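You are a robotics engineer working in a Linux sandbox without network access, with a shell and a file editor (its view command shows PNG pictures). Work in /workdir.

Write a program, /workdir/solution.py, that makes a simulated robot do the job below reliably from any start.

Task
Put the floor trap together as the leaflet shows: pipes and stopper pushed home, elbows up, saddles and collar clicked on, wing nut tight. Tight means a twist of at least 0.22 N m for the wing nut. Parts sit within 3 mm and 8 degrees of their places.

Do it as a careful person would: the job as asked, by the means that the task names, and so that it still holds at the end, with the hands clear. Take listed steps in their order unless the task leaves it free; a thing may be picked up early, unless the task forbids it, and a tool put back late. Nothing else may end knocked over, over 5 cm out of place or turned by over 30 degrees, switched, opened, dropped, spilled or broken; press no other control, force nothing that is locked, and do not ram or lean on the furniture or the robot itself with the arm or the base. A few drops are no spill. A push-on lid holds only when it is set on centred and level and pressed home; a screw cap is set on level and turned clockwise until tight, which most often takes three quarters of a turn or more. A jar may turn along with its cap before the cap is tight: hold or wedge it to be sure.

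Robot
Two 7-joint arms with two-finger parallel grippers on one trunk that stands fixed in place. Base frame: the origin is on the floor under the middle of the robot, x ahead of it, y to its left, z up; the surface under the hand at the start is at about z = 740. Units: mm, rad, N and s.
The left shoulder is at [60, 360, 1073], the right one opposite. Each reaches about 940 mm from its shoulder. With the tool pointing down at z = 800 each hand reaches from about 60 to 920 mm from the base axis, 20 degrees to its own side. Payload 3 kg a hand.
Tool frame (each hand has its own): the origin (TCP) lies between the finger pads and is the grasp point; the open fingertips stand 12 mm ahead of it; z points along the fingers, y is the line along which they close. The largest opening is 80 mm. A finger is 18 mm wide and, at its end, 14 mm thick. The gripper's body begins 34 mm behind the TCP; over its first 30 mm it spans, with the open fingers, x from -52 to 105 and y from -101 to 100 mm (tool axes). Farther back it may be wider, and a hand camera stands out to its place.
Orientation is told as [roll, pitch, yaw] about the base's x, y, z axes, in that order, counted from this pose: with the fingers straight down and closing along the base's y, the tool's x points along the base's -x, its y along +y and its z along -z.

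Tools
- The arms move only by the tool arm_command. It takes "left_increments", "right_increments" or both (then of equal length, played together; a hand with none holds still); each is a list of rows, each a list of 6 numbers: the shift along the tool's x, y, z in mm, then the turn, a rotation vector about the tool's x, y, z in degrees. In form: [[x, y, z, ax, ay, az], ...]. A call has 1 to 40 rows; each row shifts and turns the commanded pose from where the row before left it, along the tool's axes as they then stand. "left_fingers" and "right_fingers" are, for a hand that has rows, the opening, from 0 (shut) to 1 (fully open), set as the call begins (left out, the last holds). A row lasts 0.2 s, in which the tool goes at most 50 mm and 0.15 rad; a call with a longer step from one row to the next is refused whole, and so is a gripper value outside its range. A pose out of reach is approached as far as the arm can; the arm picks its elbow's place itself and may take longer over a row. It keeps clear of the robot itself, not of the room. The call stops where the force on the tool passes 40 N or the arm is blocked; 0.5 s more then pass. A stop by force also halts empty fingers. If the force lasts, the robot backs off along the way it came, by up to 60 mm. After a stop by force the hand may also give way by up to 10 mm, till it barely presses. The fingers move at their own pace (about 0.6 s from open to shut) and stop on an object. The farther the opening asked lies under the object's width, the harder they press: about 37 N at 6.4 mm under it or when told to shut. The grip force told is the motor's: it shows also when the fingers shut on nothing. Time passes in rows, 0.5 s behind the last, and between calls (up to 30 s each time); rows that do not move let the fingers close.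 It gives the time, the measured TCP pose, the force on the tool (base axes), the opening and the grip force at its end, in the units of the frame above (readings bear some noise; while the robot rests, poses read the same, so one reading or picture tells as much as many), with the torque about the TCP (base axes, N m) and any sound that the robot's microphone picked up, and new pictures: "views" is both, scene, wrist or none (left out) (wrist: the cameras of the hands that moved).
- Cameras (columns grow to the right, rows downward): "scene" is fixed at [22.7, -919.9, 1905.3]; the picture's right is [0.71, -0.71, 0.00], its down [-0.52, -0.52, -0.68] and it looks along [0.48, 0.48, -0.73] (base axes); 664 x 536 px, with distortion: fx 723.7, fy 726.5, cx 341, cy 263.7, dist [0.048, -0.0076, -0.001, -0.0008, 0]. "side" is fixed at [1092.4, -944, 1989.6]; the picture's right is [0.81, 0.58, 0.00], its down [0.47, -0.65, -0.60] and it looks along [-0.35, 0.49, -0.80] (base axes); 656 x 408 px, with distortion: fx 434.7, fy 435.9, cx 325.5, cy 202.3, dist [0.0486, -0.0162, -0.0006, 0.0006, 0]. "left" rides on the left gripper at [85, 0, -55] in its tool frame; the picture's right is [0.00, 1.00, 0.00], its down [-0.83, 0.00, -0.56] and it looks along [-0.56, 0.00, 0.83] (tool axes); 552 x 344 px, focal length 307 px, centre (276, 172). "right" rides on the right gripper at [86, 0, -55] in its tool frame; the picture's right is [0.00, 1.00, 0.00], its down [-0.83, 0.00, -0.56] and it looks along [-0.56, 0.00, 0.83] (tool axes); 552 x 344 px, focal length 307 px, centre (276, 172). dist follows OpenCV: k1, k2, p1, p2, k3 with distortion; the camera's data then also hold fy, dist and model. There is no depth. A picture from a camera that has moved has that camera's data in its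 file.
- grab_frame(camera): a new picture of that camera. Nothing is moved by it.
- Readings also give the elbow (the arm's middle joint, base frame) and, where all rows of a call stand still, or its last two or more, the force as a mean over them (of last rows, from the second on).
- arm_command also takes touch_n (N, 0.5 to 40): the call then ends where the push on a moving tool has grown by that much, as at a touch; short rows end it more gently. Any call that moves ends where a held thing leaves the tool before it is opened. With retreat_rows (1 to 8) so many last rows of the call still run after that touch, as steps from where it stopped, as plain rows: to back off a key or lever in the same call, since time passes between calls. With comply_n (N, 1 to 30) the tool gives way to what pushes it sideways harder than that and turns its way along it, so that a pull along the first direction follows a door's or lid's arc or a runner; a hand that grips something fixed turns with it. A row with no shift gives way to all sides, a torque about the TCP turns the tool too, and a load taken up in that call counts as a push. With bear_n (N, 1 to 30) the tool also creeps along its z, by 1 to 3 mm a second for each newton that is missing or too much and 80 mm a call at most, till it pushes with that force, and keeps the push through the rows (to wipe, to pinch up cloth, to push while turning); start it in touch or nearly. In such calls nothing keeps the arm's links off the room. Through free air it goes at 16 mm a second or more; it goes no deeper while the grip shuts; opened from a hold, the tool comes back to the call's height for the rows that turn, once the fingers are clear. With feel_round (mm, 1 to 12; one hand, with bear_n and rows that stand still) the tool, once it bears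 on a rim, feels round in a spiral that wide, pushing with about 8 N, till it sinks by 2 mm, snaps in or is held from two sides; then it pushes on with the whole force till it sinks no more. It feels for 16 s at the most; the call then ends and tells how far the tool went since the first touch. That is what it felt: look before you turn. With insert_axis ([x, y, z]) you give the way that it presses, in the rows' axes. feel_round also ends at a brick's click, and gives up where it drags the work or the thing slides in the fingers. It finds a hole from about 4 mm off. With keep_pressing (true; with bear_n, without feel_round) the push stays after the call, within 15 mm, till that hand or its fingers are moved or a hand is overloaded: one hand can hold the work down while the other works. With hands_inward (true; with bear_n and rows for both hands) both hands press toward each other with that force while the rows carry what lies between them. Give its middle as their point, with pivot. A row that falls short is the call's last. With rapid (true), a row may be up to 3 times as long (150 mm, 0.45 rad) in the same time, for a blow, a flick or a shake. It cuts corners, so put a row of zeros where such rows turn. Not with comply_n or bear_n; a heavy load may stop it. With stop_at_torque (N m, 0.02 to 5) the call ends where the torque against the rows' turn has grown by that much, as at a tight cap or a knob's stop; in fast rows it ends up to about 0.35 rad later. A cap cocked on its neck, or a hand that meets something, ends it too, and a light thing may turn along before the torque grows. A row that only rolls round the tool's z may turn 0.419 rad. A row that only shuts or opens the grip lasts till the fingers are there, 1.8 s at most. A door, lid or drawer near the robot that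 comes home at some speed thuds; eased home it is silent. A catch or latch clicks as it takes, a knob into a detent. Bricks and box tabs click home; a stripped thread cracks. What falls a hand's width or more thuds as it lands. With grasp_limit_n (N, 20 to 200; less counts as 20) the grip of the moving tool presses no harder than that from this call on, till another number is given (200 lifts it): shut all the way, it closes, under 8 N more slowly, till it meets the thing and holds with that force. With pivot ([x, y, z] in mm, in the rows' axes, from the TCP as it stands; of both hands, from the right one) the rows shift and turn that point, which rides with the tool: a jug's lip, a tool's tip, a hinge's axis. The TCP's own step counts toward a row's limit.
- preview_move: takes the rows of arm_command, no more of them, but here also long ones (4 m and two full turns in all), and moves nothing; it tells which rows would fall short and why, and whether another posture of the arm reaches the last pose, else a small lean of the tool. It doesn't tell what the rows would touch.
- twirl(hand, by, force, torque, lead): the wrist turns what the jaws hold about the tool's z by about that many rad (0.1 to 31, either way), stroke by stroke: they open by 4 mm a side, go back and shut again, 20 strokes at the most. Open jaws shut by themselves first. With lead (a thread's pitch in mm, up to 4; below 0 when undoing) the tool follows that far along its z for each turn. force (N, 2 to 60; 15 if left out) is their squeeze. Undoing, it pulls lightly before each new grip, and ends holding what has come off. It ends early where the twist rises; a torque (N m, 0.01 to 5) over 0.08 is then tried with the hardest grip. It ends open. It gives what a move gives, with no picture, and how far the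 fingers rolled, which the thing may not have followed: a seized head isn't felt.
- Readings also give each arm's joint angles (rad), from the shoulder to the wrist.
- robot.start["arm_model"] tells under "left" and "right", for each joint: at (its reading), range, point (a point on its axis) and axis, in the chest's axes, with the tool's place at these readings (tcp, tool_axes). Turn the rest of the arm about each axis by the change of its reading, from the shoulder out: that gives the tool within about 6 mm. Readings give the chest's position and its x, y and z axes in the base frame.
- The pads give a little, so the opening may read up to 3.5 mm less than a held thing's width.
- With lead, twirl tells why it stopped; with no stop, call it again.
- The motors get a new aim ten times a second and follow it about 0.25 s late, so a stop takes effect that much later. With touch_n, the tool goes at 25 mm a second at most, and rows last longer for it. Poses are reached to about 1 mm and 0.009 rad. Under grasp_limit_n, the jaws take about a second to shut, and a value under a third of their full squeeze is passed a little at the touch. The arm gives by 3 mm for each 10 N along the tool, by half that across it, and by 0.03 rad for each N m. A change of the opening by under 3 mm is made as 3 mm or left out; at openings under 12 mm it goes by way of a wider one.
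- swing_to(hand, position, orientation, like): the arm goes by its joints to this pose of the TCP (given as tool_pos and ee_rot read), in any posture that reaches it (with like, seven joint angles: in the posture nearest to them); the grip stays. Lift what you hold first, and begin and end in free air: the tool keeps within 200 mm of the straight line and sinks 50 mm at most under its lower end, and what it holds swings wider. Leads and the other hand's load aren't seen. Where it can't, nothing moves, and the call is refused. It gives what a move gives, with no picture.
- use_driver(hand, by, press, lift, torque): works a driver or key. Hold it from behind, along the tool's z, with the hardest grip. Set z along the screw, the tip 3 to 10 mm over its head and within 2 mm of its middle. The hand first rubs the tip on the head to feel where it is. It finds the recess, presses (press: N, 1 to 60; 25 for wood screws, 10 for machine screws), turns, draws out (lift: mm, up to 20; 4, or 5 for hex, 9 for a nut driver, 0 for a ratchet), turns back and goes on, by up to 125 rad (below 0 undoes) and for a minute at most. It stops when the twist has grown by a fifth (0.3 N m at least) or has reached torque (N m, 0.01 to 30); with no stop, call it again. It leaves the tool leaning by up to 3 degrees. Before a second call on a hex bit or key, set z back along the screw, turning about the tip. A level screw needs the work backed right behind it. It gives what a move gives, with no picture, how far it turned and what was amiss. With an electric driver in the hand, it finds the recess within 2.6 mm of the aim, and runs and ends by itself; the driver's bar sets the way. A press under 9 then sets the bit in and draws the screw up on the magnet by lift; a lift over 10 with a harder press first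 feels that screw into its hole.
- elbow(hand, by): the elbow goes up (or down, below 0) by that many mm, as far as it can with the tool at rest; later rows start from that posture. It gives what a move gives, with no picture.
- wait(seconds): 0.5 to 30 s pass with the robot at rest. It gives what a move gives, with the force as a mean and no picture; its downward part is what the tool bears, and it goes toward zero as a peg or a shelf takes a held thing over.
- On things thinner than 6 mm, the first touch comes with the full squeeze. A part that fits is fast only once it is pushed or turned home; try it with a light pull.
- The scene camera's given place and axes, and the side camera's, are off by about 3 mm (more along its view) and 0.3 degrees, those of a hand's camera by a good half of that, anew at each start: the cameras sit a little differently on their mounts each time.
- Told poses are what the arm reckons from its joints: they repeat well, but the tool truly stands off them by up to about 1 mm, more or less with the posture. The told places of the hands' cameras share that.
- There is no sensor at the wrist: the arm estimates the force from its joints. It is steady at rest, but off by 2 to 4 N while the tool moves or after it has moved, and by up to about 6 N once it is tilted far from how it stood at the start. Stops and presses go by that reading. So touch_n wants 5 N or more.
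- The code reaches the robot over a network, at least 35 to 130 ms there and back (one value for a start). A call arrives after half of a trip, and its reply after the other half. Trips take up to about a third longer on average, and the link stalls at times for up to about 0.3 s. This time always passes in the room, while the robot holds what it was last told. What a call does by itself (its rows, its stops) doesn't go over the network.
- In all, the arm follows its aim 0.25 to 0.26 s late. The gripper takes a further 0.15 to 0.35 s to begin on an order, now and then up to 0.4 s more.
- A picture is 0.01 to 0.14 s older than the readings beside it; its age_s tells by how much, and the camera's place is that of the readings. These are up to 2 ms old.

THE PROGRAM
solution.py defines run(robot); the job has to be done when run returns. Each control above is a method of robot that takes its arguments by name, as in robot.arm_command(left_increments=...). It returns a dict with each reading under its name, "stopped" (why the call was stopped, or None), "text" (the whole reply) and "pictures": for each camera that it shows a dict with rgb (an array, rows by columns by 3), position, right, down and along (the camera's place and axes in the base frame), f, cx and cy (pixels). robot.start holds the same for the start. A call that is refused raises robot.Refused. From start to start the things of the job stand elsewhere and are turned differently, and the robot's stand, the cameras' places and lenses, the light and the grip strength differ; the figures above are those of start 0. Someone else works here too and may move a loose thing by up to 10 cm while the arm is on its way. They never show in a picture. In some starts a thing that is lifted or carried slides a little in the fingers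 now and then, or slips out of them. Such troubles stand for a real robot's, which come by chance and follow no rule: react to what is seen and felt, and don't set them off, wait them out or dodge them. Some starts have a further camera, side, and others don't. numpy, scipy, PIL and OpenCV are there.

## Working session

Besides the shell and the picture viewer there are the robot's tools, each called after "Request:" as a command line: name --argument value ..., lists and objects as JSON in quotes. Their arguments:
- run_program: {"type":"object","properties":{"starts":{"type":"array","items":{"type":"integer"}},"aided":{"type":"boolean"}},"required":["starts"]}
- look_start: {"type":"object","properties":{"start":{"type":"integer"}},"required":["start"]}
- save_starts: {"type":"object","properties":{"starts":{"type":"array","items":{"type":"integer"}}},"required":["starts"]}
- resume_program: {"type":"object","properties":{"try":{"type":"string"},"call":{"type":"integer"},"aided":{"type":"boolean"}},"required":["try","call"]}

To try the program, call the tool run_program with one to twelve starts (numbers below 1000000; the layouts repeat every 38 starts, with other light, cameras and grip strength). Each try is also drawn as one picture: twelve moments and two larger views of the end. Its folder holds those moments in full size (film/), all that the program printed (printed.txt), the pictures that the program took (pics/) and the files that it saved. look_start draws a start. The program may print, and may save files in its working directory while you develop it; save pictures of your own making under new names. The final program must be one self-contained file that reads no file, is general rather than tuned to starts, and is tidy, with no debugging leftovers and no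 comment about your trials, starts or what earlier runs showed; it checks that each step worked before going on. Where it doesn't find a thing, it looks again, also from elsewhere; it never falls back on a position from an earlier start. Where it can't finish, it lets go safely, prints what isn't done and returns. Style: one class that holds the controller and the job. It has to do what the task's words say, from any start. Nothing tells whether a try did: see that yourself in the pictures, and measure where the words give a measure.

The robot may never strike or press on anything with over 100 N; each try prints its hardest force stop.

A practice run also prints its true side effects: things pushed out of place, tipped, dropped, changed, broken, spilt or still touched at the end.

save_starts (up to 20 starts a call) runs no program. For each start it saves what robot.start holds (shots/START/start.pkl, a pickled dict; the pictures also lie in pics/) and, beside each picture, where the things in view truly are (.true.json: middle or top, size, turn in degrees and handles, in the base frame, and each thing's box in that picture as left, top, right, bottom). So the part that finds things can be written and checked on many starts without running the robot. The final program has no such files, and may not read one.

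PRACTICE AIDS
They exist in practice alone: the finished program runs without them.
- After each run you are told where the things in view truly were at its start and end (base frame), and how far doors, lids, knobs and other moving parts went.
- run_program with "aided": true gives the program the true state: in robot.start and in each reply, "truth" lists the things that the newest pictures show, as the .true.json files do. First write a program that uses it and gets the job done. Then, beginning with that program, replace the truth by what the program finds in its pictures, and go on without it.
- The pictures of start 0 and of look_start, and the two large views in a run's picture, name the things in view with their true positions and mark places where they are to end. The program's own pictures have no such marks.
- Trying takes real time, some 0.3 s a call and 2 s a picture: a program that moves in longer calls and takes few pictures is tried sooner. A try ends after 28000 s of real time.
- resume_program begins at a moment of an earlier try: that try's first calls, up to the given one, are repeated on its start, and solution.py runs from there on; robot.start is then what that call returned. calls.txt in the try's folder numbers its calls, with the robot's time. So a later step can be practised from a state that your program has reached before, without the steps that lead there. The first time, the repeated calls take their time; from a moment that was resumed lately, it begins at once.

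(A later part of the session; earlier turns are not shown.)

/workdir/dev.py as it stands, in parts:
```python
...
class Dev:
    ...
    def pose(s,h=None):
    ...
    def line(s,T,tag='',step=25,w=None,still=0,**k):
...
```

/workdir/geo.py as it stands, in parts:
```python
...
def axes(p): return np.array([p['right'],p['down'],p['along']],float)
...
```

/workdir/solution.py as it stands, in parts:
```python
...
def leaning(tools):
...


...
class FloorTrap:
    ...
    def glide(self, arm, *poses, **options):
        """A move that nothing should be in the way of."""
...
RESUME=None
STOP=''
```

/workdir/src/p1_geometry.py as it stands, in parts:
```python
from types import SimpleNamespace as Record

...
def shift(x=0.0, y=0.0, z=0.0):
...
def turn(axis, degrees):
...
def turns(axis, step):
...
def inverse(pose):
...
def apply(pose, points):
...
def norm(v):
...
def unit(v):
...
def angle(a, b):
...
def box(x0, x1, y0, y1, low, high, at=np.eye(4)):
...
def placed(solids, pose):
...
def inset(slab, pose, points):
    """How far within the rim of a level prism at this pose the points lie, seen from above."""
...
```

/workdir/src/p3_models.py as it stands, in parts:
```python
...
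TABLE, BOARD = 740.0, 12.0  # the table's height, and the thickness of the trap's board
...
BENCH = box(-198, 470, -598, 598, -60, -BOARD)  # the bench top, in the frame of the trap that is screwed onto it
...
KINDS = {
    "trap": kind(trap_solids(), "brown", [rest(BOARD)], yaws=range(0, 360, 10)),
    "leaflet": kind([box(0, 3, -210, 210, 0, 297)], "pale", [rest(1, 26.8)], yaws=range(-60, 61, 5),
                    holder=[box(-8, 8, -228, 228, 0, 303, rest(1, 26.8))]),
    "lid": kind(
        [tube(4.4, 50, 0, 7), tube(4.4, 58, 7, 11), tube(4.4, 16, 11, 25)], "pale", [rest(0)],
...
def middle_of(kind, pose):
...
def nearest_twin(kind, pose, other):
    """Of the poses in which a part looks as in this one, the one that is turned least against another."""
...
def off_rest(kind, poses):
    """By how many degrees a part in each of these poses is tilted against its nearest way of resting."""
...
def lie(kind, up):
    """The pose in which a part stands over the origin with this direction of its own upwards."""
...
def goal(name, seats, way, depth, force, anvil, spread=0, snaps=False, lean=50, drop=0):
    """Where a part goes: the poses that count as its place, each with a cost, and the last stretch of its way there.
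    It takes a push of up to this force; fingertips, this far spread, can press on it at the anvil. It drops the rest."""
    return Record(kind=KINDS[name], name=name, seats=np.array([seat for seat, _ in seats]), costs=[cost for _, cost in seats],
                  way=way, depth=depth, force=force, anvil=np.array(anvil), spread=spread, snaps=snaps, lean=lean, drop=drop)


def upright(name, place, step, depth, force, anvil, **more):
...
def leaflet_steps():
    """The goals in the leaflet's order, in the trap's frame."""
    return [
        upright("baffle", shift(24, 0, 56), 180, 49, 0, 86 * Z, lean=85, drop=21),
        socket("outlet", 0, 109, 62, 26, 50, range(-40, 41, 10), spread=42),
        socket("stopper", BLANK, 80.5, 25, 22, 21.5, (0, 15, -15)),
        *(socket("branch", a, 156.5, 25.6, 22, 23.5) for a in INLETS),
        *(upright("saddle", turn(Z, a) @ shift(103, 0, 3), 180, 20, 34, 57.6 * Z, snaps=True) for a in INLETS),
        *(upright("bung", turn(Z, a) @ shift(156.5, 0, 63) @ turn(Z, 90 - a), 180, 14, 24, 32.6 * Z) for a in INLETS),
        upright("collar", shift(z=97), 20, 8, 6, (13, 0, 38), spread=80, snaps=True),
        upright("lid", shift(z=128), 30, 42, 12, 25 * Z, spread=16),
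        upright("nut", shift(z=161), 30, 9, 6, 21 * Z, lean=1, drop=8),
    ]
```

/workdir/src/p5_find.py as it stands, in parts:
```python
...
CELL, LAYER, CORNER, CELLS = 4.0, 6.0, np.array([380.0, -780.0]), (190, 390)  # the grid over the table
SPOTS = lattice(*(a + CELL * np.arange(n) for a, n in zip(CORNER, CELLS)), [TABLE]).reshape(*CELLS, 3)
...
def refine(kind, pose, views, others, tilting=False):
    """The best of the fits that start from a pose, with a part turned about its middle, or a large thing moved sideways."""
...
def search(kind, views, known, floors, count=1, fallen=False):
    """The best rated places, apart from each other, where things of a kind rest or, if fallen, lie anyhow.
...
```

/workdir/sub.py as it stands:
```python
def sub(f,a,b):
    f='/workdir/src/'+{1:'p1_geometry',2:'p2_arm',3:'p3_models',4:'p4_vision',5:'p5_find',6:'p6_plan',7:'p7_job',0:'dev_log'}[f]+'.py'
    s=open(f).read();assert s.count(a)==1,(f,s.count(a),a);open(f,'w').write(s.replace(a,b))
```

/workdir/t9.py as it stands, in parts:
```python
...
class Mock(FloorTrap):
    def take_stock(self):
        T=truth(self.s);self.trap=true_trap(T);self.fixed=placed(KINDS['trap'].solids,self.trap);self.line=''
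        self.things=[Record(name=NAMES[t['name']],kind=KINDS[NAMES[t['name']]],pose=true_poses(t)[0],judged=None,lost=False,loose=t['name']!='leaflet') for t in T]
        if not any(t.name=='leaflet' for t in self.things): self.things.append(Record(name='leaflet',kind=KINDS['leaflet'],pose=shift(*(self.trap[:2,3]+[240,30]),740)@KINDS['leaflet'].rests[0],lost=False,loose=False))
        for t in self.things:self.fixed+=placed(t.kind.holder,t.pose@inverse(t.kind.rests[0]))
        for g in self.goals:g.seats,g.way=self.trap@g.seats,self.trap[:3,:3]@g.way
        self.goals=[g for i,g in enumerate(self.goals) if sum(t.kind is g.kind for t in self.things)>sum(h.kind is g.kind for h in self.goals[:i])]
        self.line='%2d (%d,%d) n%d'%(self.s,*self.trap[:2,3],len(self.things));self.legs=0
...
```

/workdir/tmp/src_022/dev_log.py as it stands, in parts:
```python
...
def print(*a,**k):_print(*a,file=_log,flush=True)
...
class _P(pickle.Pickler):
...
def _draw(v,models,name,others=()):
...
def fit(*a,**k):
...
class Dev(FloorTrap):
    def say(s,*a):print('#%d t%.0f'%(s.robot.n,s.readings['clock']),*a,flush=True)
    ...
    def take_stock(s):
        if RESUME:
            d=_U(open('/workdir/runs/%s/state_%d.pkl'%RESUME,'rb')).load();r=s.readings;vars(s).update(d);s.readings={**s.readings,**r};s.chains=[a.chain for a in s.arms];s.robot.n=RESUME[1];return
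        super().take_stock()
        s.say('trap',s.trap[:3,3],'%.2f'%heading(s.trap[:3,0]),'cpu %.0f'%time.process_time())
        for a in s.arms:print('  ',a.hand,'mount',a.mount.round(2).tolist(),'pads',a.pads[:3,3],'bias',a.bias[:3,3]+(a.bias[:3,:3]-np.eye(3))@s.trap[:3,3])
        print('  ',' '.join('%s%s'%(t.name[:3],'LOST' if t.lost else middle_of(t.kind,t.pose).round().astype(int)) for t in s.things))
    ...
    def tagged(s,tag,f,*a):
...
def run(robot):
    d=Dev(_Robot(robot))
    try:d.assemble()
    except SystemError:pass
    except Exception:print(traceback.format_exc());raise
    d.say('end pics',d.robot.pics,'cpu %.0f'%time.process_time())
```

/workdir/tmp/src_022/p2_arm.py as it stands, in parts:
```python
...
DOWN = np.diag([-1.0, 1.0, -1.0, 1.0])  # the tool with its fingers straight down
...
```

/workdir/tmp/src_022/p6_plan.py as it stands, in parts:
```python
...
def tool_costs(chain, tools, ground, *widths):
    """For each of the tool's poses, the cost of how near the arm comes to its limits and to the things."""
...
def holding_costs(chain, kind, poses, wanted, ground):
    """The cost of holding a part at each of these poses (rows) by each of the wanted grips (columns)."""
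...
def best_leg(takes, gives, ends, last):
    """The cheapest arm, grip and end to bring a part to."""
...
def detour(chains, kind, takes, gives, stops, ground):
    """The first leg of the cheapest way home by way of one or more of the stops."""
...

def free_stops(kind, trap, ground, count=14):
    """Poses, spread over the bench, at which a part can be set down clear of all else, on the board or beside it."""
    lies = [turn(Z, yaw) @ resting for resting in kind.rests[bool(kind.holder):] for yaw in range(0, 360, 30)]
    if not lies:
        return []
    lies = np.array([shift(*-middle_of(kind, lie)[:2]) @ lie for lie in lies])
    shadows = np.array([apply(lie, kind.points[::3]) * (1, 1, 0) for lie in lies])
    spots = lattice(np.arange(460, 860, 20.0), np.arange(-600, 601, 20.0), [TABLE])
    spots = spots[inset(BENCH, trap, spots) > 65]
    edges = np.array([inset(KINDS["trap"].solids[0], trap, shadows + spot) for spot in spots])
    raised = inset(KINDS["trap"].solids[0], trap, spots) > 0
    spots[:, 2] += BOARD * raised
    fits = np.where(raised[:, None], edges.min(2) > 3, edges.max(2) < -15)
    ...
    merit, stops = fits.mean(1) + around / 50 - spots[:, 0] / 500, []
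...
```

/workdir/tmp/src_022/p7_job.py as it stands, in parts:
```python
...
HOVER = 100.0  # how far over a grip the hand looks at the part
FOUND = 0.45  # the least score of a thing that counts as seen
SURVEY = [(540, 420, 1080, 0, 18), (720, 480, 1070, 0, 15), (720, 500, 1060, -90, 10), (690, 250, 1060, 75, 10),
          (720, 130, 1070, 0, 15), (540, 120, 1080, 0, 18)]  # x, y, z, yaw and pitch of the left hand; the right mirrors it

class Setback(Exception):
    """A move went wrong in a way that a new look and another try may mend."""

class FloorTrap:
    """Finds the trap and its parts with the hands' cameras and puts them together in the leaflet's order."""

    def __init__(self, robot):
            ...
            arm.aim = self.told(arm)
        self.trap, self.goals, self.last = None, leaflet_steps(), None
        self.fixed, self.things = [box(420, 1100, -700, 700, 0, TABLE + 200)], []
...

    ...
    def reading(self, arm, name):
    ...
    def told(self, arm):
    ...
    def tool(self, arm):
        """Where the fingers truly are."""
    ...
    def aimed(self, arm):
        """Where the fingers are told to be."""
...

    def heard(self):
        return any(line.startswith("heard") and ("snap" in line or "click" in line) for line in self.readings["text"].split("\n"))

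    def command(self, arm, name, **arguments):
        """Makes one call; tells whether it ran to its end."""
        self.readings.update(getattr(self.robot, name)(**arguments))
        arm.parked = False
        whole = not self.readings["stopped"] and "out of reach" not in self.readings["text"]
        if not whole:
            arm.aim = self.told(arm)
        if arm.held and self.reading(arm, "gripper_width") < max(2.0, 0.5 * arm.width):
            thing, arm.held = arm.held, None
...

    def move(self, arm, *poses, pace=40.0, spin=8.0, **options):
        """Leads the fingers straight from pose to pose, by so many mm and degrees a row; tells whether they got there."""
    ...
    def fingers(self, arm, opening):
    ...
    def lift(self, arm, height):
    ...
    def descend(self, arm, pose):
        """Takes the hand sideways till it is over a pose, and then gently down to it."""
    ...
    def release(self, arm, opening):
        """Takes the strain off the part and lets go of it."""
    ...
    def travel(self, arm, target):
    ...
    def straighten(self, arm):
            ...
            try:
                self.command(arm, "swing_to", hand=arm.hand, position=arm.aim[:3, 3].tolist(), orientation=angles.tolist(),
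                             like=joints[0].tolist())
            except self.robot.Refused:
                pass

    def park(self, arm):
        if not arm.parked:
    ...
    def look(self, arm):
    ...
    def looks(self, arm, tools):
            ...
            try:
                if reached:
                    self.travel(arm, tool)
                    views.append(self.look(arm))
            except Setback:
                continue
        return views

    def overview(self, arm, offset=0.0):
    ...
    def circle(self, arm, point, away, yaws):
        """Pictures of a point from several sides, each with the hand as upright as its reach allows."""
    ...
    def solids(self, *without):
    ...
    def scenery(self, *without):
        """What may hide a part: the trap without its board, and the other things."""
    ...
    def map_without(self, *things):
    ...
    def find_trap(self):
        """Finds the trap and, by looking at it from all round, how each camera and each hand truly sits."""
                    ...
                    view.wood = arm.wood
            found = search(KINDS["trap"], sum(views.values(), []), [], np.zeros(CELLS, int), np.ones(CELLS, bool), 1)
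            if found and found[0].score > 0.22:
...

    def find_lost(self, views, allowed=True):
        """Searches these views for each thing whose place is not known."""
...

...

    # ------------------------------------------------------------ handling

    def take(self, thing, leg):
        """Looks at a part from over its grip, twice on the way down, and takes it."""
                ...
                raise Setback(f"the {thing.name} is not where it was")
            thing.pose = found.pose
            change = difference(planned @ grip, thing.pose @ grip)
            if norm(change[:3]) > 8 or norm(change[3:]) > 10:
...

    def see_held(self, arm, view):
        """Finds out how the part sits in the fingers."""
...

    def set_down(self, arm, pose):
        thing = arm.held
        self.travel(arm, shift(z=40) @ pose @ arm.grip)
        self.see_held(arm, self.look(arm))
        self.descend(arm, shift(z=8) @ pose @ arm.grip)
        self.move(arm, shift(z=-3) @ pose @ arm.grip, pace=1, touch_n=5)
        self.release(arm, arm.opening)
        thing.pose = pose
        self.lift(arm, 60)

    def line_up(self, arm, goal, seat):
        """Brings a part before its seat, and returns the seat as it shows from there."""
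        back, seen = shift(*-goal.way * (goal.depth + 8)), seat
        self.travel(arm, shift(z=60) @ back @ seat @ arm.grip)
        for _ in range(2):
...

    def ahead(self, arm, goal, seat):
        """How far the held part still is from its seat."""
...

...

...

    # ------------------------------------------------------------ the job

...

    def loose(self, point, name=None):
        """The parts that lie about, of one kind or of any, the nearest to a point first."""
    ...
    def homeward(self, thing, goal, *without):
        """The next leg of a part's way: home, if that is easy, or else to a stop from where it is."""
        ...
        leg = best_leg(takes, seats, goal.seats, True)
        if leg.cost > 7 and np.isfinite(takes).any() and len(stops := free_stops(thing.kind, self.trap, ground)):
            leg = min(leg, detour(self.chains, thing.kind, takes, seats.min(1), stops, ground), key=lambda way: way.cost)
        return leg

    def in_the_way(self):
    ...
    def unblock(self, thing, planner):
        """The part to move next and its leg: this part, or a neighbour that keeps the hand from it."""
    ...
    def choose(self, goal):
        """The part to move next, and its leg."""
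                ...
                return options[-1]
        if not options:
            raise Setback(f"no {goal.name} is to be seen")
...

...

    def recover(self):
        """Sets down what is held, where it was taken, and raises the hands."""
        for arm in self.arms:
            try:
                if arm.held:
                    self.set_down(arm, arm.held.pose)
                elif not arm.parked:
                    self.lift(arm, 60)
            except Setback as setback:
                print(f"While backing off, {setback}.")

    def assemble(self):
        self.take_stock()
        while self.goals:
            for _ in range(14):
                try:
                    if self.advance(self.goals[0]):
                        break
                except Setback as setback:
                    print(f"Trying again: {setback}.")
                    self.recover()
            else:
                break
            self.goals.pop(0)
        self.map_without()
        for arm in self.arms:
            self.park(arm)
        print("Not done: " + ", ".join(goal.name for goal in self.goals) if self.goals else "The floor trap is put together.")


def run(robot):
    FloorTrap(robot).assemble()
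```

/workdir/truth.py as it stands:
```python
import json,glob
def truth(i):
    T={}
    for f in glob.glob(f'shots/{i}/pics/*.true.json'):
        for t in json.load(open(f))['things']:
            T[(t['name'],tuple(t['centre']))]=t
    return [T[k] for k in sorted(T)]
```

```bash
cd /workdir; cat > e2.py <<'E'
from sub import sub
sub(3,'''        upright("nut", shift(z=161), 30, 9, 6, 21 * Z, lean=1, drop=8),''','''        upright("nut", shift(z=161), 30, 9, 6, None, lean=1, drop=8),''')
sub(3,'anvil=np.array(anvil),','anvil=anvil,')
# ---- plan
sub(6,'''def free_stops(kind, trap, ground, count=14):
    """Poses, spread over the bench, at which a part can be set down clear of all else, on the board or beside it."""
    lies = [turn(Z, yaw) @ resting for resting in kind.rests[bool(kind.holder):] for yaw in range(0, 360, 30)]
''','''def free_stops(kind, trap, ground, lies=None, count=14):
    """Poses, spread over the bench, at which a part can be set down clear of all else, on the board or beside it."""
    lies = [yaw @ resting for resting in (kind.rests[bool(kind.holder):] if lies is None else lies) for yaw in turns(Z, 30)]
''')
open('src/p6_plan.py','a').write('''

def righting(chains, kind, pose, takes, trap, ground):
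    """The leg that tips a fallen part as far towards a way of resting as one grip allows."""
    up = pose[2, :3]
    for share in (0.85, 0.7, 0.55, 0.4):
        lies = [lie(kind, apply(turn(unit(np.cross(up, aim)), share * angle(up, aim)), up)) for aim in kind.rests[:, 2, :3]]
        stops = free_stops(kind, trap, ground, lies, 6)
        holds = np.array([holding_costs(chain, kind, stops, np.isfinite(take), ground) for chain, take in zip(chains, takes.min(0))])
        leg = best_leg(takes, holds + np.c_[off_rest(kind, stops)] / 10, stops, False)
        if leg.cost < 40:
            break
    return leg


def pressing(chains, goal, pose, ground):
    """The arm and the tool's pose with which the fingertips touch a part at its anvil, and what that costs."""
    around = (pose @ inverse(nearest_twin(goal.kind, goal.seats[0], pose))) @ goal.seats @ shift(*goal.anvil)
    tools = np.array([at @ turn(Y, lean) @ DOWN @ flip for at in around for lean in range(-60, 61, 15) for flip in turns(Z, 180)])
    tools = np.array([tool @ shift(-9 * np.sign((goal.way @ tool[:3, 0]).round(1)), 0, -12) for tool in tools])
    spread = np.full(len(tools), float(goal.spread))
    costs = [tool_costs(chain, shift(*-6 * goal.way) @ tools, ground, spread) for chain in chains]
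    costs += angle(tools[:, :3, 2], goal.way) / 30
    arm, best = np.unravel_index(costs.argmin(), costs.shape)
    return Record(arm=arm, tool=tools[best], cost=costs[arm, best])
''')
s=open('src/p7_job.py').read()
def cut(a,b,new):
    global s
    i=s.index(a);j=s.index(b,i);s=s[:i]+new+s[j:]
def rep(a,b):
    global s
    assert s.count(a)==1,(s.count(a),a);s=s.replace(a,b)
rep("self.trap, self.goals, self.last = None, leaflet_steps(), None","self.trap, self.goals, self.last, self.snapped, self.doubtful = None, leaflet_steps(), None, False, []")
cut("    def heard(self):","    def command(","")
rep('''        arm.parked = False
        whole =''','''        arm.parked = False
        sounds = [line for line in self.readings["text"].split("\\n") if line.startswith("heard")]
        self.snapped |= any("snap" in line or "click" in line for line in sounds)
        whole =''')
rep('''search(KINDS["trap"], sum(views.values(), []), [], np.zeros(CELLS, int), np.ones(CELLS, bool), 1)''','''search(KINDS["trap"], sum(views.values(), []), [], {0: np.ones(CELLS, bool)})''')
cut("    def find_lost(self","    # ------------------------------------------------------------ handling",'''    def search(self, kind, views, count=1, fallen=False, near=None):
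        """Where these views show things of a kind on the bench or the board, anywhere or near a point."""
        on_board = inset(KINDS["trap"].solids[0], self.trap, SPOTS)
        allowed = (inset(BENCH, self.trap, SPOTS) > 0) & (SPOTS[..., 0] < 1020 if near is None else norm(SPOTS - near) < 220)
        return search(kind, views, self.scenery(), {0: allowed & (on_board < 25), BOARD: allowed & (on_board > -10)}, count, fallen)

    def take_stock(self):
        views = self.find_trap()
        self.things = [Record(name=name, kind=kind, pose=None, lost=True, loose=bool(kind.pinches), judged=None, sought=0)
                       for name, kind in KINDS.items() if name != "trap" for _ in range(kind.count)]
        for kind in 2 * list(KINDS.values()):
            lost = [thing for thing in self.things if thing.kind is kind and thing.lost]
            for thing, found in zip(lost, self.search(kind, views, len(lost)) if lost else ()):
                if found.score > FOUND:
                    thing.pose, thing.lost = found.pose, False
        for thing in self.things:
            if not thing.lost and np.allclose(thing.pose[2], (shift(z=TABLE) @ thing.kind.rests[0])[2]):
                self.fixed += placed(thing.kind.holder, thing.pose @ inverse(thing.kind.rests[0]))
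        if self.things[0].lost:
            self.fixed.append(box(290, 470, -330, 380, 0, 255, self.trap))

    def surround(self, point):
        """Close pictures of a point from all round."""
        arm = self.arms[int(point[1] > 0)]
        self.map_without()
        self.fingers(arm, 80)
        return self.circle(arm, point, 330, (60, -20, -100, -170))

    def seek(self, thing):
        """Looks for a lost part: closely where it was, and then where a look over the whole bench suggests."""
        kind, guess, fallen = thing.kind, thing.pose, thing.pose is not None
        thing.sought += 1
        for offset in (30, -30, 0):
            if guess is not None:
                point = middle_of(kind, guess) * (1, 1, 0) + (TABLE + 15) * Z
                views = self.surround(point)
                fits = [refine(kind, guess, views, self.scenery(), True), *self.search(kind, views, 1, True, point)] if views else []
                if fits and (found := max(fits, key=lambda fit: fit.score)).score > FOUND + 0.05:
                    twins = found.pose @ kind.twins
                    thing.pose, thing.lost, thing.sought = twins[off_rest(kind, twins).argmin()], False, 0
                    return
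            if offset:
                self.map_without()
                views = [view for arm in self.arms for view in self.overview(arm, offset)]
                guess = next((found.pose for found in self.search(kind, views, 1, fallen)), None)

''')
rep('''            thing.pose = found.pose
            change =''','''            thing.pose = nearest_twin(thing.kind, found.pose, planned)
            change =''')
cut("    def set_down(self","    def line_up(",'''    def set_down(self, arm, pose):
        """Lowers the held part till it touches and lets go; if it may come to rest otherwise, it counts as lost."""
        thing = arm.held
        self.travel(arm, shift(z=40) @ pose @ arm.grip)
        self.see_held(arm, self.look(arm))
        end = pose @ arm.grip
        if self.move(arm, shift(z=40) @ end, shift(z=8) @ end, pace=5, touch_n=12):
            self.move(arm, shift(z=-3) @ end, pace=1, touch_n=5)
        thing.lost = self.ahead(arm, -Z, end) > 4 or off_rest(thing.kind, pose) > 5
        self.release(arm, arm.opening)
        thing.pose = pose
        self.lift(arm, 60)

''')
cut("    def ahead(self","    # ------------------------------------------------------------ the job",'''    def ahead(self, arm, way, end):
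        """How far the fingers still have to go, along a way, to a pose."""
        return (end[:3, 3] - self.tool(arm)[:3, 3]) @ way

    def enter(self, arm, goal, end):
        """Slides a part in till it is nearly home, feeling round where it meets the rim; backs off if it doesn't go in."""
        self.move(arm, shift(*-goal.way * 2.5 * bool(goal.force)) @ end, pace=2, touch_n=10)
        if self.ahead(arm, goal.way, end) > 4.5 and not self.snapped:
            self.command(arm, "arm_command", **{f"{arm.hand}_increments": [[0.0] * 6] * 3}, bear_n=8, feel_round=4,
                         insert_axis=(goal.way @ self.told(arm)[:3, :3]).tolist())
            arm.aim = self.told(arm)
        ahead = self.ahead(arm, goal.way, end)
        if self.snapped or ahead < min(goal.depth / 2, 7):
            return True
        self.move(arm, shift(*-goal.way * (goal.depth + 8 - ahead)) @ self.tool(arm), pace=4)
        return False

    def push(self, arm, way, end, most):
        """Pushes, a little harder each time, till something snaps, the force is reached or the fingers slide past the end."""
        idle = min(self.reading(arm, "wrist_force") @ way, 2)
        for _ in range(24):
            if self.snapped or idle - self.reading(arm, "wrist_force") @ way >= most or self.ahead(arm, way, end) < -4:
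                break
            if not self.move(arm, shift(*1.5 * way) @ self.aimed(arm)):
                break

    def screw(self, arm, height):
        """Turns the nut down from this height of the fingers, in half turns with a new grip for each, till it is tight."""
        thing, grip, lowest = arm.held, arm.grip, self.trap[2, 3] + 168.5
        sense = np.sign(arm.chain.axes[6] @ arm.chain.tool[:3, 2])
        stroke = 90 + sense * np.degrees(arm.chain.limits[6].mean() - self.reading(arm, "joint angles")[6])

        def roll(degrees, rise=0.0, **options):
            nut, shares = self.aimed(arm) @ inverse(grip), np.linspace(0, 1, 2 + int(abs(degrees) / 20))[1:]
            return self.move(arm, *(shift(*nut[:3, 3]) @ turn(Z, -share * degrees) @ shift(*share * rise * Z - nut[:3, 3])
                                    @ nut @ grip for share in shares), spin=20, **options)

        for _ in range(30):
            sink = min(PITCH * stroke / 360, height - lowest)
            if stroke > 10 and not roll(stroke, -sink, stop_at_torque=0.35):
                for _ in range(24):
                    roll(4)
                    self.command(arm, "wait", seconds=0.5)
                    if self.reading(arm, "wrist_torque")[2] > TWIST:
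                        return True
            arm.held, stroke, height = None, 180, height - sink
            self.fingers(arm, 58)
            roll(-stroke, height - self.aimed(arm)[2, 3])
            self.fingers(arm, 0)
            arm.held = thing
        return False

    def press(self, arm, thing, goal):
        """Presses a part home with the fingertips; returns the arm that is over it afterwards."""
        plan = pressing(self.chains, goal, thing.pose, self.map_without())
        if np.isfinite(plan.cost):
            arm, start = self.arms[plan.arm], shift(*-10 * goal.way) @ plan.tool
            self.fingers(arm, goal.spread)
            self.travel(arm, shift(z=40) @ start)
            self.descend(arm, start)
            self.move(arm, plan.tool, pace=2, touch_n=7)
            self.push(arm, goal.way, shift(*goal.depth / 2 * goal.way) @ plan.tool, 34 if goal.snaps else max(goal.force, 12) + 6)
            self.move(arm, start, pace=5)
            self.lift(arm, 70)
        return arm

    def shortfall(self, arm, thing, goal, home):
        """Looks how far a part that was let go is from home. One that is not on its way in counts as loose again."""
        kind, others = thing.kind, self.scenery(thing)
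        for closely in (False, True):
            views = self.surround(home[:3, 3]) if closely else [self.look(arm)]
            found = fit(kind.solids, thing.pose, thing.pose, [2 + 3 * closely] * 6, views, others)
            offset = home[:3, 3] - found.pose[:3, 3]
            short = offset @ goal.way
            if found.quality > 0.33 and norm(offset - short * goal.way) < 3.5 and short < 0.7 * goal.depth + 2:
                thing.pose = found.pose if short > 1.5 else thing.pose
                return short
        thing.loose = thing.lost = True
        raise Setback(f"the {thing.name} is not in its place")

    def fit_in(self, arm, goal, seat):
        """Brings the held part home and lets go of it; tells whether it is fast there."""
        thing, home, self.snapped = arm.held, shift(z=-goal.drop) @ seat, False
        for _ in range(3):
            end = self.line_up(arm, goal, seat) @ arm.grip
            if self.enter(arm, goal, end):
                break
        else:
            raise Setback(f"the {goal.name} does not go in")
        if goal.force:
            self.push(arm, goal.way, end, goal.force)
        threaded = goal.anvil is None
        tight = threaded and self.screw(arm, end[2, 3])
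        self.release(arm, 58 if threaded else arm.opening)
        thing.pose[:3, 3], thing.loose = home[:3, 3], False
        self.lift(arm, 70)
        for presses in range(3):
            if goal.snaps and self.snapped:
                thing.pose = home
                return True
            there = self.shortfall(arm, thing, goal, home) < 1.8
            if threaded or there and not goal.snaps or presses == 2:
                return there and (tight if threaded else not goal.snaps)
            arm = self.press(arm, thing, goal)

''')
rep('''FOUND = 0.45  # the least score of a thing that counts as seen
''','''FOUND = 0.45  # the least score of a thing that counts as seen
PITCH, TWIST = 1.25, 0.6  # the nut's thread in mm, and the torque reading in N m that leaves it surely tight
''')
rep('''        if leg.cost > 7 and np.isfinite(takes).any() and len(stops := free_stops(thing.kind, self.trap, ground)):
            leg = min(leg, detour(self.chains, thing.kind, takes, seats.min(1), stops, ground), key=lambda way: way.cost)
        return leg
''','''        if leg.cost > 7 and np.isfinite(takes).any():
            if len(stops := free_stops(thing.kind, self.trap, ground)):
                leg = min(leg, detour(self.chains, thing.kind, takes, seats.min(1), stops, ground), key=lambda way: way.cost)
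            if leg.cost > 40 and off_rest(thing.kind, thing.pose) > 20:
                leg = min(leg, righting(self.chains, thing.kind, thing.pose, takes, self.trap, ground), key=lambda way: way.cost)
        return leg
''')
cut("        if not options:","    def recover(",'''        thing = min(options, key=lambda option: option[1].cost)[0]
        chosen, leg = self.unblock(thing, lambda part, *more: self.homeward(part, goal, *more))
        if not np.isfinite(leg.cost):
            raise Impasse(f"no grip leads the {goal.name} to its place")
        return chosen, leg

    def advance(self, goal):
        """Carries out one leg towards a goal; tells whether the goal is reached."""
        for thing in self.things:
            needed = thing.kind is goal.kind and not self.loose(goal.seats[0, :3, 3], goal.name)
            if thing.loose and thing.lost and thing.sought <= needed:
                self.seek(thing)
        if not self.loose(goal.seats[0, :3, 3], goal.name):
            raise Impasse(f"no {goal.name} is to be seen")
        thing, leg = self.choose(goal)
        self.last = thing
        self.take(thing, leg)
        if not leg.last:
            self.set_down(self.arms[leg.arm], leg.end)
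        elif not self.fit_in(self.arms[leg.arm], goal, leg.end):
            self.doubtful.append(goal.name)
        return leg.last

''')
cut("    def recover(","def run(robot)",'''    def recover(self):
        """Sets down what is held, where it was taken or else where it is, and raises the hands."""
        for arm in self.arms:
            for place in ("where it was", "where it is"):
                try:
                    if arm.held and place == "where it was":
                        self.set_down(arm, arm.held.pose)
                    elif arm.held:
                        self.move(arm, shift(z=TABLE - self.tool(arm)[2, 3]) @ self.tool(arm), pace=5, touch_n=8)
                        arm.held.lost = True
                        self.release(arm, arm.opening)
                    if self.tool(arm)[2, 3] < TABLE + 200:
                        arm.aim = self.told(arm)
                        self.lift(arm, 60)
                    break
                except Setback as setback:
                    print(f"While backing off, {setback}.")

    def achieve(self, goal):
        for _ in range(16):
            try:
                if self.advance(goal):
                    return
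            except Setback as setback:
                print(f"Trying again: {setback}.")
                self.recover()
        raise Impasse(f"the {goal.name} could not be fitted")

    def assemble(self):
        try:
            self.take_stock()
            while self.goals:
                self.achieve(self.goals[0])
                self.goals.pop(0)
        except (Setback, Impasse) as reason:
            print(f"Stopping: {reason}.")
        for arm in self.arms:
            with suppress(Setback):
                self.park(arm)
        undone = [f"{name} (not surely fast)" for name in self.doubtful] + [goal.name for goal in self.goals]
        print("Not done: " + ", ".join(undone) if undone else "The floor trap is put together.")


''')
rep('''class FloorTrap:''','''class Impasse(Exception):
    """The job cannot go on."""


class FloorTrap:''')
rep('''            try:
                self.command(arm, "swing_to", hand=arm.hand, position=arm.aim[:3, 3].tolist(), orientation=angles.tolist(),
                             like=joints[0].tolist())
            except self.robot.Refused:
                pass
''','''            with suppress(self.robot.Refused):
                self.command(arm, "swing_to", hand=arm.hand, position=arm.aim[:3, 3].tolist(), orientation=angles.tolist(),
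                             like=joints[0].tolist())
''')
rep('''            try:
                if reached:
                    self.travel(arm, tool)
                    views.append(self.look(arm))
            except Setback:
                continue
''','''            with suppress(Setback):
                if reached:
                    self.travel(arm, tool)
                    views.append(self.look(arm))
''')
open('src/p7_job.py','w').write(s)
sub(1,'from types import','from contextlib import suppress\nfrom types import')
E
python3 e2.py
```

```text
(no output)
```

```bash
cd /workdir; cat > e3.py <<'E'
from sub import sub
sub(6,'''    around = (pose @ inverse(nearest_twin(goal.kind, goal.seats[0], pose))) @ goal.seats @ shift(*goal.anvil)''','''    around = shift(*(pose - goal.seats[0])[:3, 3]) @ goal.seats @ shift(*goal.anvil)''')
sub(7,'''            if goal.snaps and self.snapped:
                thing.pose = home
                return True
            there = self.shortfall(arm, thing, goal, home) < 1.8
            if threaded or there and not goal.snaps or presses == 2:
                return there and (tight if threaded else not goal.snaps)
            arm = self.press(arm, thing, goal)
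''','''            if tight or goal.snaps and self.snapped:
                thing.pose = home
                return True
            if self.shortfall(arm, thing, goal, home) < 1.8 and not (goal.snaps or threaded):
                return True
            if threaded or presses == 2:
                return False
            arm = self.press(arm, thing, goal)
''')
s=open('src/dev_log.py').read()
def cut(a,b,new):
    global s
    i=s.index(a);j=s.index(b,i);s=s[:i]+new+s[j:]
cut("    def find_lost(","    def advance(",'''    def search(s,kind,views,count=1,fallen=False,near=None):
        R=super().search(kind,views,count,fallen,near);n=next(n for n,k in KINDS.items() if k is kind)
        if len(views)<14 or min([r.score for r in R]+[len(R)==count])<0.55:
            s.say('search',n,len(views),' '.join('%.2f%s%s'%(r.score,middle_of(kind,r.pose).round().astype(int),r.pose[2,:3].round(1)) for r in R))
            _P(open('views_%d.pkl'%s.robot.n,'wb')).dump(([Record(**{**vars(v),'rgb':(v.rgb-12).round().clip(0,255).astype(np.uint8),'slopes':None,'likeness':{}}) for v in views],s.things,s.trap))
        return R
    def seek(s,t):
        super().seek(t);s.say('seek',t.name,'LOST' if t.lost else '%s tilt %.0f'%(middle_of(t.kind,t.pose).round(),off_rest(t.kind,t.pose)))
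''')
cut("    def enter(","def run(robot)",'''    def enter(s,arm,goal,end):
        r=s.tagged('enter',super().enter,arm,goal,end);print('   ahead %.1f'%s.ahead(arm,goal.way,end),r);return r
    def push(s,arm,way,end,most):
        n=s.robot.n;super().push(arm,way,end,most);print('   push',s.snapped,'calls',s.robot.n-n,'F',s.reading(arm,'wrist_force'),'ahead %.1f'%s.ahead(arm,way,end))
    def screw(s,*a):
        r=s.tagged('screw',super().screw,*a);print('   tight',r);return r
    def press(s,arm,thing,goal):
        p=pressing(s.chains,goal,thing.pose,s.map_without());s.say('PRESS',thing.name,'rl'[p.arm],'cost %.1f lean %.0f'%(p.cost,leaning(p.tool)));return super().press(arm,thing,goal)
    def shortfall(s,arm,thing,goal,home):
        try:r=super().shortfall(arm,thing,goal,home);print('   short %.1f'%r);return r
        finally:
            f=_fits[-1];print('   verify',f.moved,'q%.2f/%d'%(f.quality,f.seen));_draw(s.view,[placed(thing.kind.solids,home),placed(thing.kind.solids,f.pose)],'d%04d_done_%s'%(s.robot.n,thing.name))
    def line_up(s,arm,goal,seat):
        todo=[d for d in DROP if d[0]==goal.name]
        if todo:
            DROP.remove(todo[0]);_,lean,roll,h=todo[0];s.say('DROP',todo[0]);t=s.aimed(arm);p=t[:3,3]+h*Z
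            to=shift(*p)@turn(t[:3,1],lean)@turn(t[:3,0],roll)@shift(*-t[:3,3])@t
            s.glide(arm,shift(z=h)@t);s.move(arm,to);th=arm.held;th.pose=s.tool(arm)@inverse(arm.grip);arm.held=None;th.lost=True;s.fingers(arm,80);raise Setback('dev drop')
        return super().line_up(arm,goal,seat)
''')
s=s.replace("        super().take_stock()\n","        super().take_stock()\n").replace("s.robot.n=RESUME[1];return","s.robot.n=RESUME[1];G=leaflet_steps()[-len(s.goals):]\n            for g in G:g.seats,g.way=s.trap@g.seats,s.trap[:3,:3]@g.way\n            s.goals=G\n            for a in s.arms:a.wood=np.r_[a.wood[:3],a.wood[0]-a.wood[2]/5]\n            for t in s.things:t.sought=0\n            return")
s=s.replace("except SystemError:pass","except SystemError:pass")
open('src/dev_log.py','w').write(s)
E
python3 e3.py; cat > build.sh <<'E'
#!/bin/bash
# build.sh [resume_run call] ; STOP=name DROP="[('bung',lean,roll,h)]"
cd /workdir; cat src/p[1-7]*.py src/dev_log.py > solution.py
if [ -n "$1" ]; then echo "RESUME=('$1',$2)" >> solution.py; else echo "RESUME=None" >> solution.py; fi
echo "STOP='$STOP'" >> solution.py; echo "DROP=${DROP:-[]}" >> solution.py; python3 -c "import ast;ast.parse(open('solution.py').read())"
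E
cat > ev.sh <<'E'
#!/bin/bash
# ev.sh run : the notable events of a run
for d in "$@"; do echo "== $d"; grep -E "Trying|While|Stopping|Not done|put together|Traceback|Error|seek|search|DROP|PRESS [^c]|LOST|REFUSED|passed its limit|leant|thud|crack|left the|end pics|blocked|slid|fell|tight F" runs/$d/log.txt | sed 's/F\[[^]]*\] T[-0-9.]* //; s/(the readings.*//; s/  */ /g' | cut -c1-${W:-130} | uniq -c | sed 's/^ *1 //' | head -${N:-25}; done
E
sed -i 's/judged=None,lost=False/judged=None,sought=0,lost=False/; s/,lost=False,loose=False))/,lost=False,loose=False,sought=0))/; s/shift(z=-21\*(goal.name==.baffle.))/shift(z=-goal.drop)/' t9.py
export OMP_NUM_THREADS=1; python3 -m pyflakes src/p[1-7]*.py 2>/dev/null | head -0; cat src/p[1-7]*.py > tmp/all.py; python3 -m pyflakes tmp/all.py; python3 t9.py 0 1; ./build.sh
```

```text
 0 (695,-80) n16 *bun:l15(40>40) baf:r1(7>10) out:l7(1>2) out:r2(12>14) sto:l3(19>19) bra:l6(13>13) bra:r1(3>0) bra:l2(3>0) bra:l1(3>0) sad:r17(13>13) sad:r12(26>64) sad:r1(10>10) sad:r17(3>3) sad:l12(26>64) sad:l1(10>10) sad:r12(26>64) sad:r1(10>10) bun:r1(10>10) bun:l1(0>0) bun:l1(0>0) col:r4(30>30) lid:r1(0>0) nut:r0(0>0) legs 23 t18 
 1 (644,70) n16 *bun:l5(0>0) *bra:l6(3>3) baf:r1(7>10) out:l1(1>0) sto:l3(19>19) bra:r1(3>0) bra:l2(3>0) bra:l1(3>0) sad:r13(15>75) sad:r1(10>10) sad:l12(26>64) sad:l1(10>10) sad:r12(21>69) sad:r1(10>10) bun:l1(4>4) bun:l1(0>0) bun:l1(5>4) col:r3(19>20) lid:r1(0>0) nut:l2(0>0) legs 20 t15 
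python3.13: No module named pyflakes
```

```bash
cd /workdir; export OMP_NUM_THREADS=1; nohup python3 t9.py > tmp/plan38.txt 2>&1 &
```

```text
(no output)
```

Request:
run_program --starts '[4,9,11,13,14,15]'

```text
start 4: the program ran to its end; ended at 1119 s after 535 calls; force stops 0; side effects: none; picture: runs/023_start4/film.png
truly, at the start (base frame, mm): test bung middle [487.0, 158.0, 756.0], turned -170.0 degrees; test bung middle [708.0, 164.0, 756.0], turned 164.0 degrees; test bung middle [804.0, 16.0, 756.0], turned -131.0 degrees; siphon baffle middle [731.0, -355.0, 787.0], turned -90.0 degrees; sealing lid middle [541.0, -531.0, 752.0], turned -84.0 degrees; inlet branch middle [516.0, 275.0, 777.0], turned -176.0 degrees; pipe saddle middle [619.0, -337.0, 769.0], turned 89.0 degrees; inlet branch middle [595.0, 310.0, 777.0], turned 174.0 degrees; pipe saddle middle [731.0, -554.0, 748.0], turned 126.0 degrees; inlet branch middle [678.0, 302.0, 777.0], turned 172.0 degrees; pipe saddle middle [808.0, -114.0, 748.0], turned -16.0 degrees; blanking stopper middle [803.0, 150.0, 763.0], turned 151.0 degrees; outlet pipe middle [768.0, 295.0, 772.0], turned -180.0 degrees; riser collar middle [902.0, -425.0, 759.0], turned -158.0 degrees; wing nut middle [465.0, -316.0, 750.0], turned -114.0 degrees
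truly, at the end (base frame, mm): test bung middle [487.0, 158.0, 756.0], turned -170.0 degrees; test bung middle [702.0, 177.0, 757.0], turned -167.0 degrees; test bung middle [804.0, 16.0, 756.0], turned -131.0 degrees; siphon baffle middle [668.0, -80.0, 830.0], turned 90.0 degrees; sealing lid middle [541.0, -531.0, 752.0], turned -84.0 degrees; inlet branch middle [682.0, -194.0, 791.0], turned 18.0 degrees; pipe saddle middle [619.0, -337.0, 769.0], turned 89.0 degrees; inlet branch middle [540.0, 355.0, 763.0], turned 129.0 degrees; pipe saddle middle [731.0, -554.0, 748.0], turned 126.0 degrees; inlet branch middle [692.0, 115.0, 772.0], turned -61.0 degrees; pipe saddle middle [821.0, -211.0, 748.0], turned -16.0 degrees; blanking stopper middle [580.0, -33.0, 777.0], turned -126.0 degrees; outlet pipe middle [754.0, -80.0, 814.0], turned 90.0 degrees; riser collar middle [902.0, -425.0, 759.0], turned -158.0 degrees; wing nut middle [465.0, -316.0, 750.0], turned -114.0 degrees

start 9: the program ran to its end; ended at 1279 s after 713 calls; force stops 0; side effects: none; picture: runs/023_start9/film.png
truly, at the start (base frame, mm): test bung middle [571.0, 256.0, 756.0], turned -92.0 degrees; test bung middle [899.0, 392.0, 756.0], turned 173.0 degrees; test bung middle [814.0, 137.0, 756.0], turned 56.0 degrees; siphon baffle middle [731.0, -255.0, 787.0], turned -90.0 degrees; sealing lid middle [638.0, -447.0, 752.0], turned -88.0 degrees; inlet branch middle [517.0, 387.0, 777.0], turned -175.0 degrees; pipe saddle middle [534.0, -463.0, 748.0], turned -163.0 degrees; inlet branch middle [605.0, 372.0, 777.0], turned -180.0 degrees; pipe saddle middle [911.0, -248.0, 748.0], turned -9.0 degrees; inlet branch middle [691.0, 397.0, 777.0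], turned 178.0 degrees; pipe saddle middle [817.0, -98.0, 748.0], turned -146.0 degrees; blanking stopper middle [786.0, 267.0, 763.0], turned 176.0 degrees; outlet pipe middle [768.0, 395.0, 772.0], turned -180.0 degrees; riser collar middle [786.0, -479.0, 759.0], turned -14.0 degrees; wing nut middle [668.0, -243.0, 750.0], turned 112.0 degrees
truly, at the end (base frame, mm): test bung middle [694.0, 168.0, 832.0], turned -90.0 degrees; test bung middle [519.0, -73.0, 832.0], turned -88.0 degrees; test bung middle [692.0, -129.0, 831.0], turned 90.0 degrees; siphon baffle middle [669.0, 20.0, 830.0], turned 90.0 degrees; sealing lid middle [646.0, 20.0, 892.0], turned -29.0 degrees; inlet branch middle [548.0, -50.0, 791.0], turned -54.0 degrees; pipe saddle middle [562.0, -41.0, 784.0], turned -144.0 degrees; inlet branch middle [682.0, -94.0, 791.0], turned 18.0 degrees; pipe saddle middle [677.0, 118.0, 784.0], turned 72.0 degrees; inlet branch middle [682.0, 133.0, 791.0], turned 162.0 degrees; pipe saddle middle [677.0, -78.0, 784.0], turned -72.0 degrees; blanking stopper middle [580.0, 67.0, 777.0], turned -126.0 degrees; outlet pipe middle [754.0, 20.0, 814.0], turned 90.0 degrees; riser collar middle [645.0, 20.0, 868.0], turned 4.0 degrees; wing nut middle [645.0, 20.0, 915.0], turned 82.0 degrees

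start 11: the program ran to its end; ended at 1390 s after 774 calls; force stops 1, the hardest at 42 N; side effects: none; picture: runs/023_start11/film.png
truly, at the start (base frame, mm): test bung middle [827.0, 73.0, 756.0], turned -2.0 degrees; test bung middle [532.0, 196.0, 756.0], turned -50.0 degrees; test bung middle [671.0, 199.0, 756.0], turned 169.0 degrees; siphon baffle middle [732.0, -355.0, 787.0], turned -90.0 degrees; sealing lid middle [610.0, -485.0, 752.0], turned -93.0 degrees; inlet branch middle [486.0, 308.0, 777.0], turned -179.0 degrees; pipe saddle middle [513.0, -329.0, 748.0], turned 161.0 degrees; inlet branch middle [569.0, 310.0, 777.0], turned 168.0 degrees; pipe saddle middle [664.0, -353.0, 748.0], turned -165.0 degrees; inlet branch middle [664.0, 318.0, 777.0], turned -167.0 degrees; pipe saddle middle [511.0, -613.0, 748.0], turned -37.0 degrees; blanking stopper middle [860.0, 155.0, 763.0], turned -151.0 degrees; outlet pipe middle [768.0, 295.0, 772.0], turned -180.0 degrees; riser collar middle [832.0, -510.0, 759.0], turned 23.0 degrees; wing nut middle [673.0, -600.0, 750.0], turned 41.0 degrees
truly, at the end (base frame, mm): test bung middle [693.0, -229.0, 832.0], turned -90.0 degrees; test bung middle [519.0, -173.0, 831.0], turned -88.0 degrees; test bung middle [693.0, 68.0, 832.0], turned 89.0 degrees; siphon baffle middle [669.0, -80.0, 830.0], turned 90.0 degrees; sealing lid middle [645.0, -79.0, 892.0], turned -63.0 degrees; inlet branch middle [548.0, -150.0, 791.0], turned -54.0 degrees; pipe saddle middle [677.0, 18.0, 784.0], turned 72.0 degrees; inlet branch middle [682.0, 34.0, 791.0], turned 162.0 degrees; pipe saddle middle [677.0, -178.0, 784.0], turned -72.0 degrees; inlet branch middle [682.0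, -194.0, 791.0], turned 18.0 degrees; pipe saddle middle [562.0, -141.0, 784.0], turned -144.0 degrees; blanking stopper middle [580.0, -33.0, 777.0], turned -126.0 degrees; outlet pipe middle [754.0, -80.0, 814.0], turned 90.0 degrees; riser collar middle [645.0, -80.0, 868.0], turned 43.0 degrees; wing nut middle [645.0, -80.0, 915.0], turned -79.0 degrees

start 13: the program ran to its end; ended at 1617 s after 837 calls; force stops 0; side effects: none; picture: runs/023_start13/film.png
truly, at the start (base frame, mm): test bung middle [524.0, 227.0, 756.0], turned -101.0 degrees; test bung middle [604.0, 172.0, 756.0], turned -77.0 degrees; test bung middle [830.0, 55.0, 756.0], turned -44.0 degrees; siphon baffle middle [731.0, -355.0, 787.0], turned -90.0 degrees; sealing lid middle [558.0, -517.0, 752.0], turned 149.0 degrees; inlet branch middle [511.0, 344.0, 777.0], turned 174.0 degrees; pipe saddle middle [589.0, -319.0, 748.0], turned -79.0 degrees; inlet branch middle [596.0, 284.0, 777.0], turned -179.0 degrees; pipe saddle middle [459.0, -297.0, 748.0], turned -136.0 degrees; inlet branch middle [685.0, 261.0, 777.0], turned -169.0 degrees; pipe saddle middle [824.0, -222.0, 769.0], turned 173.0 degrees; blanking stopper middle [767.0, 192.0, 763.0], turned 164.0 degrees; outlet pipe middle [768.0, 295.0, 772.0], turned -180.0 degrees; riser collar middle [736.0, -553.0, 759.0], turned 116.0 degrees; wing nut middle [602.0, -383.0, 750.0], turned -177.0 degrees
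truly, at the end (base frame, mm): test bung middle [519.0, -172.0, 831.0], turned 90.0 degrees; test bung middle [693.0, 68.0, 831.0], turned -90.0 degrees; test bung middle [694.0, -228.0, 832.0], turned -91.0 degrees; siphon baffle middle [669.0, -81.0, 830.0], turned 90.0 degrees; sealing lid middle [646.0, -80.0, 892.0], turned -156.0 degrees; inlet branch middle [548.0, -150.0, 791.0], turned -54.0 degrees; pipe saddle middle [677.0, 18.0, 784.0], turned -108.0 degrees; inlet branch middle [682.0, 33.0, 791.0], turned 162.0 degrees; pipe saddle middle [562.0, -141.0, 784.0], turned -144.0 degrees; inlet branch middle [682.0, -194.0, 791.0], turned 18.0 degrees; pipe saddle middle [677.0, -178.0, 784.0], turned -72.0 degrees; blanking stopper middle [580.0, -33.0, 777.0], turned -126.0 degrees; outlet pipe middle [754.0, -80.0, 814.0], turned 90.0 degrees; riser collar middle [645.0, -80.0, 868.0], turned -51.0 degrees; wing nut middle [645.0, -80.0, 915.0], turned -101.0 degrees

start 14: the program ran to its end; ended at 1434 s after 771 calls; force stops 0; side effects: none; picture: runs/023_start14/film.png
truly, at the start (base frame, mm): test bung middle [611.0, 168.0, 756.0], turned -165.0 degrees; test bung middle [776.0, 92.0, 756.0], turned -121.0 degrees; test bung middle [794.0, -70.0, 756.0], turned 111.0 degrees; siphon baffle middle [731.0, -355.0, 787.0], turned -90.0 degrees; sealing lid middle [630.0, -575.0, 752.0], turned -34.0 degrees; inlet branch middle [519.0, 284.0, 777.0], turned -171.0 degrees; pipe saddle middle [488.0, -573.0, 748.0], turned -73.0 degrees; inlet branch middle [604.0, 337.0, 777.0], turned 178.0 degrees; pipe saddle middle [840.0, -356.0, 748.0], turned 177.0 degrees; inlet branch middle [685.0, 274.0, 777.0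], turned -177.0 degrees; pipe saddle middle [635.0, -397.0, 748.0], turned -71.0 degrees; blanking stopper middle [728.0, 165.0, 763.0], turned 167.0 degrees; outlet pipe middle [768.0, 295.0, 772.0], turned -180.0 degrees; riser collar middle [871.0, -502.0, 759.0], turned 38.0 degrees; wing nut middle [564.0, -468.0, 750.0], turned -176.0 degrees
truly, at the end (base frame, mm): test bung middle [693.0, 69.0, 832.0], turned -90.0 degrees; test bung middle [694.0, -229.0, 831.0], turned -89.0 degrees; test bung middle [519.0, -172.0, 832.0], turned 90.0 degrees; siphon baffle middle [669.0, -81.0, 830.0], turned 90.0 degrees; sealing lid middle [645.0, -80.0, 892.0], turned 26.0 degrees; inlet branch middle [682.0, 33.0, 791.0], turned 162.0 degrees; pipe saddle middle [562.0, -141.0, 784.0], turned 36.0 degrees; inlet branch middle [548.0, -150.0, 791.0], turned -54.0 degrees; pipe saddle middle [677.0, 18.0, 784.0], turned 72.0 degrees; inlet branch middle [682.0, -194.0, 791.0], turned 18.0 degrees; pipe saddle middle [677.0, -178.0, 784.0], turned -72.0 degrees; outlet pipe middle [754.0, -80.0, 814.0], turned 90.0 degrees; riser collar middle [645.0, -80.0, 868.0], turned 80.0 degrees; wing nut middle [645.0, -80.0, 915.0], turned -105.0 degrees

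start 15: the program ran to its end; ended at 1347 s after 785 calls; force stops 1, the hardest at 40 N; side effects: none; picture: runs/023_start15/film.png
truly, at the start (base frame, mm): test bung middle [682.0, 225.0, 756.0], turned -101.0 degrees; test bung middle [594.0, 220.0, 756.0], turned -50.0 degrees; test bung middle [807.0, 89.0, 756.0], turned -120.0 degrees; siphon baffle middle [731.0, -305.0, 787.0], turned -90.0 degrees; sealing lid middle [645.0, -541.0, 752.0], turned 171.0 degrees; inlet branch middle [515.0, 304.0, 777.0], turned -177.0 degrees; pipe saddle middle [632.0, -337.0, 748.0], turned -129.0 degrees; inlet branch middle [587.0, 361.0, 777.0], turned -176.0 degrees; pipe saddle middle [877.0, -315.0, 748.0], turned 39.0 degrees; inlet branch middle [689.0, 361.0, 777.0], turned -176.0 degrees; pipe saddle middle [821.0, -164.0, 748.0], turned -139.0 degrees; blanking stopper middle [823.0, 226.0, 763.0], turned -174.0 degrees; outlet pipe middle [768.0, 345.0, 772.0], turned -180.0 degrees; riser collar middle [885.0, -477.0, 759.0], turned 177.0 degrees; wing nut middle [528.0, -306.0, 750.0], turned -41.0 degrees
truly, at the end (base frame, mm): test bung middle [693.0, 118.0, 831.0], turned -90.0 degrees; test bung middle [519.0, -122.0, 832.0], turned -90.0 degrees; test bung middle [694.0, -179.0, 831.0], turned -90.0 degrees; siphon baffle middle [669.0, -31.0, 830.0], turned 90.0 degrees; sealing lid middle [646.0, -30.0, 892.0], turned -129.0 degrees; inlet branch middle [682.0, -144.0, 791.0], turned 18.0 degrees; pipe saddle middle [677.0, 68.0, 784.0], turned -108.0 degrees; inlet branch middle [548.0, -100.0, 791.0], turned -54.0 degrees; pipe saddle middle [562.0, -91.0, 784.0], turned -144.0 degrees; inlet branch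 middle [682.0, 83.0, 791.0], turned 162.0 degrees; pipe saddle middle [677.0, -128.0, 784.0], turned -72.0 degrees; blanking stopper middle [580.0, 17.0, 777.0], turned -126.0 degrees; outlet pipe middle [754.0, -30.0, 814.0], turned 90.0 degrees; riser collar middle [645.0, -30.0, 868.0], turned 175.0 degrees; wing nut middle [645.0, -30.0, 915.0], turned -21.0 degrees
```

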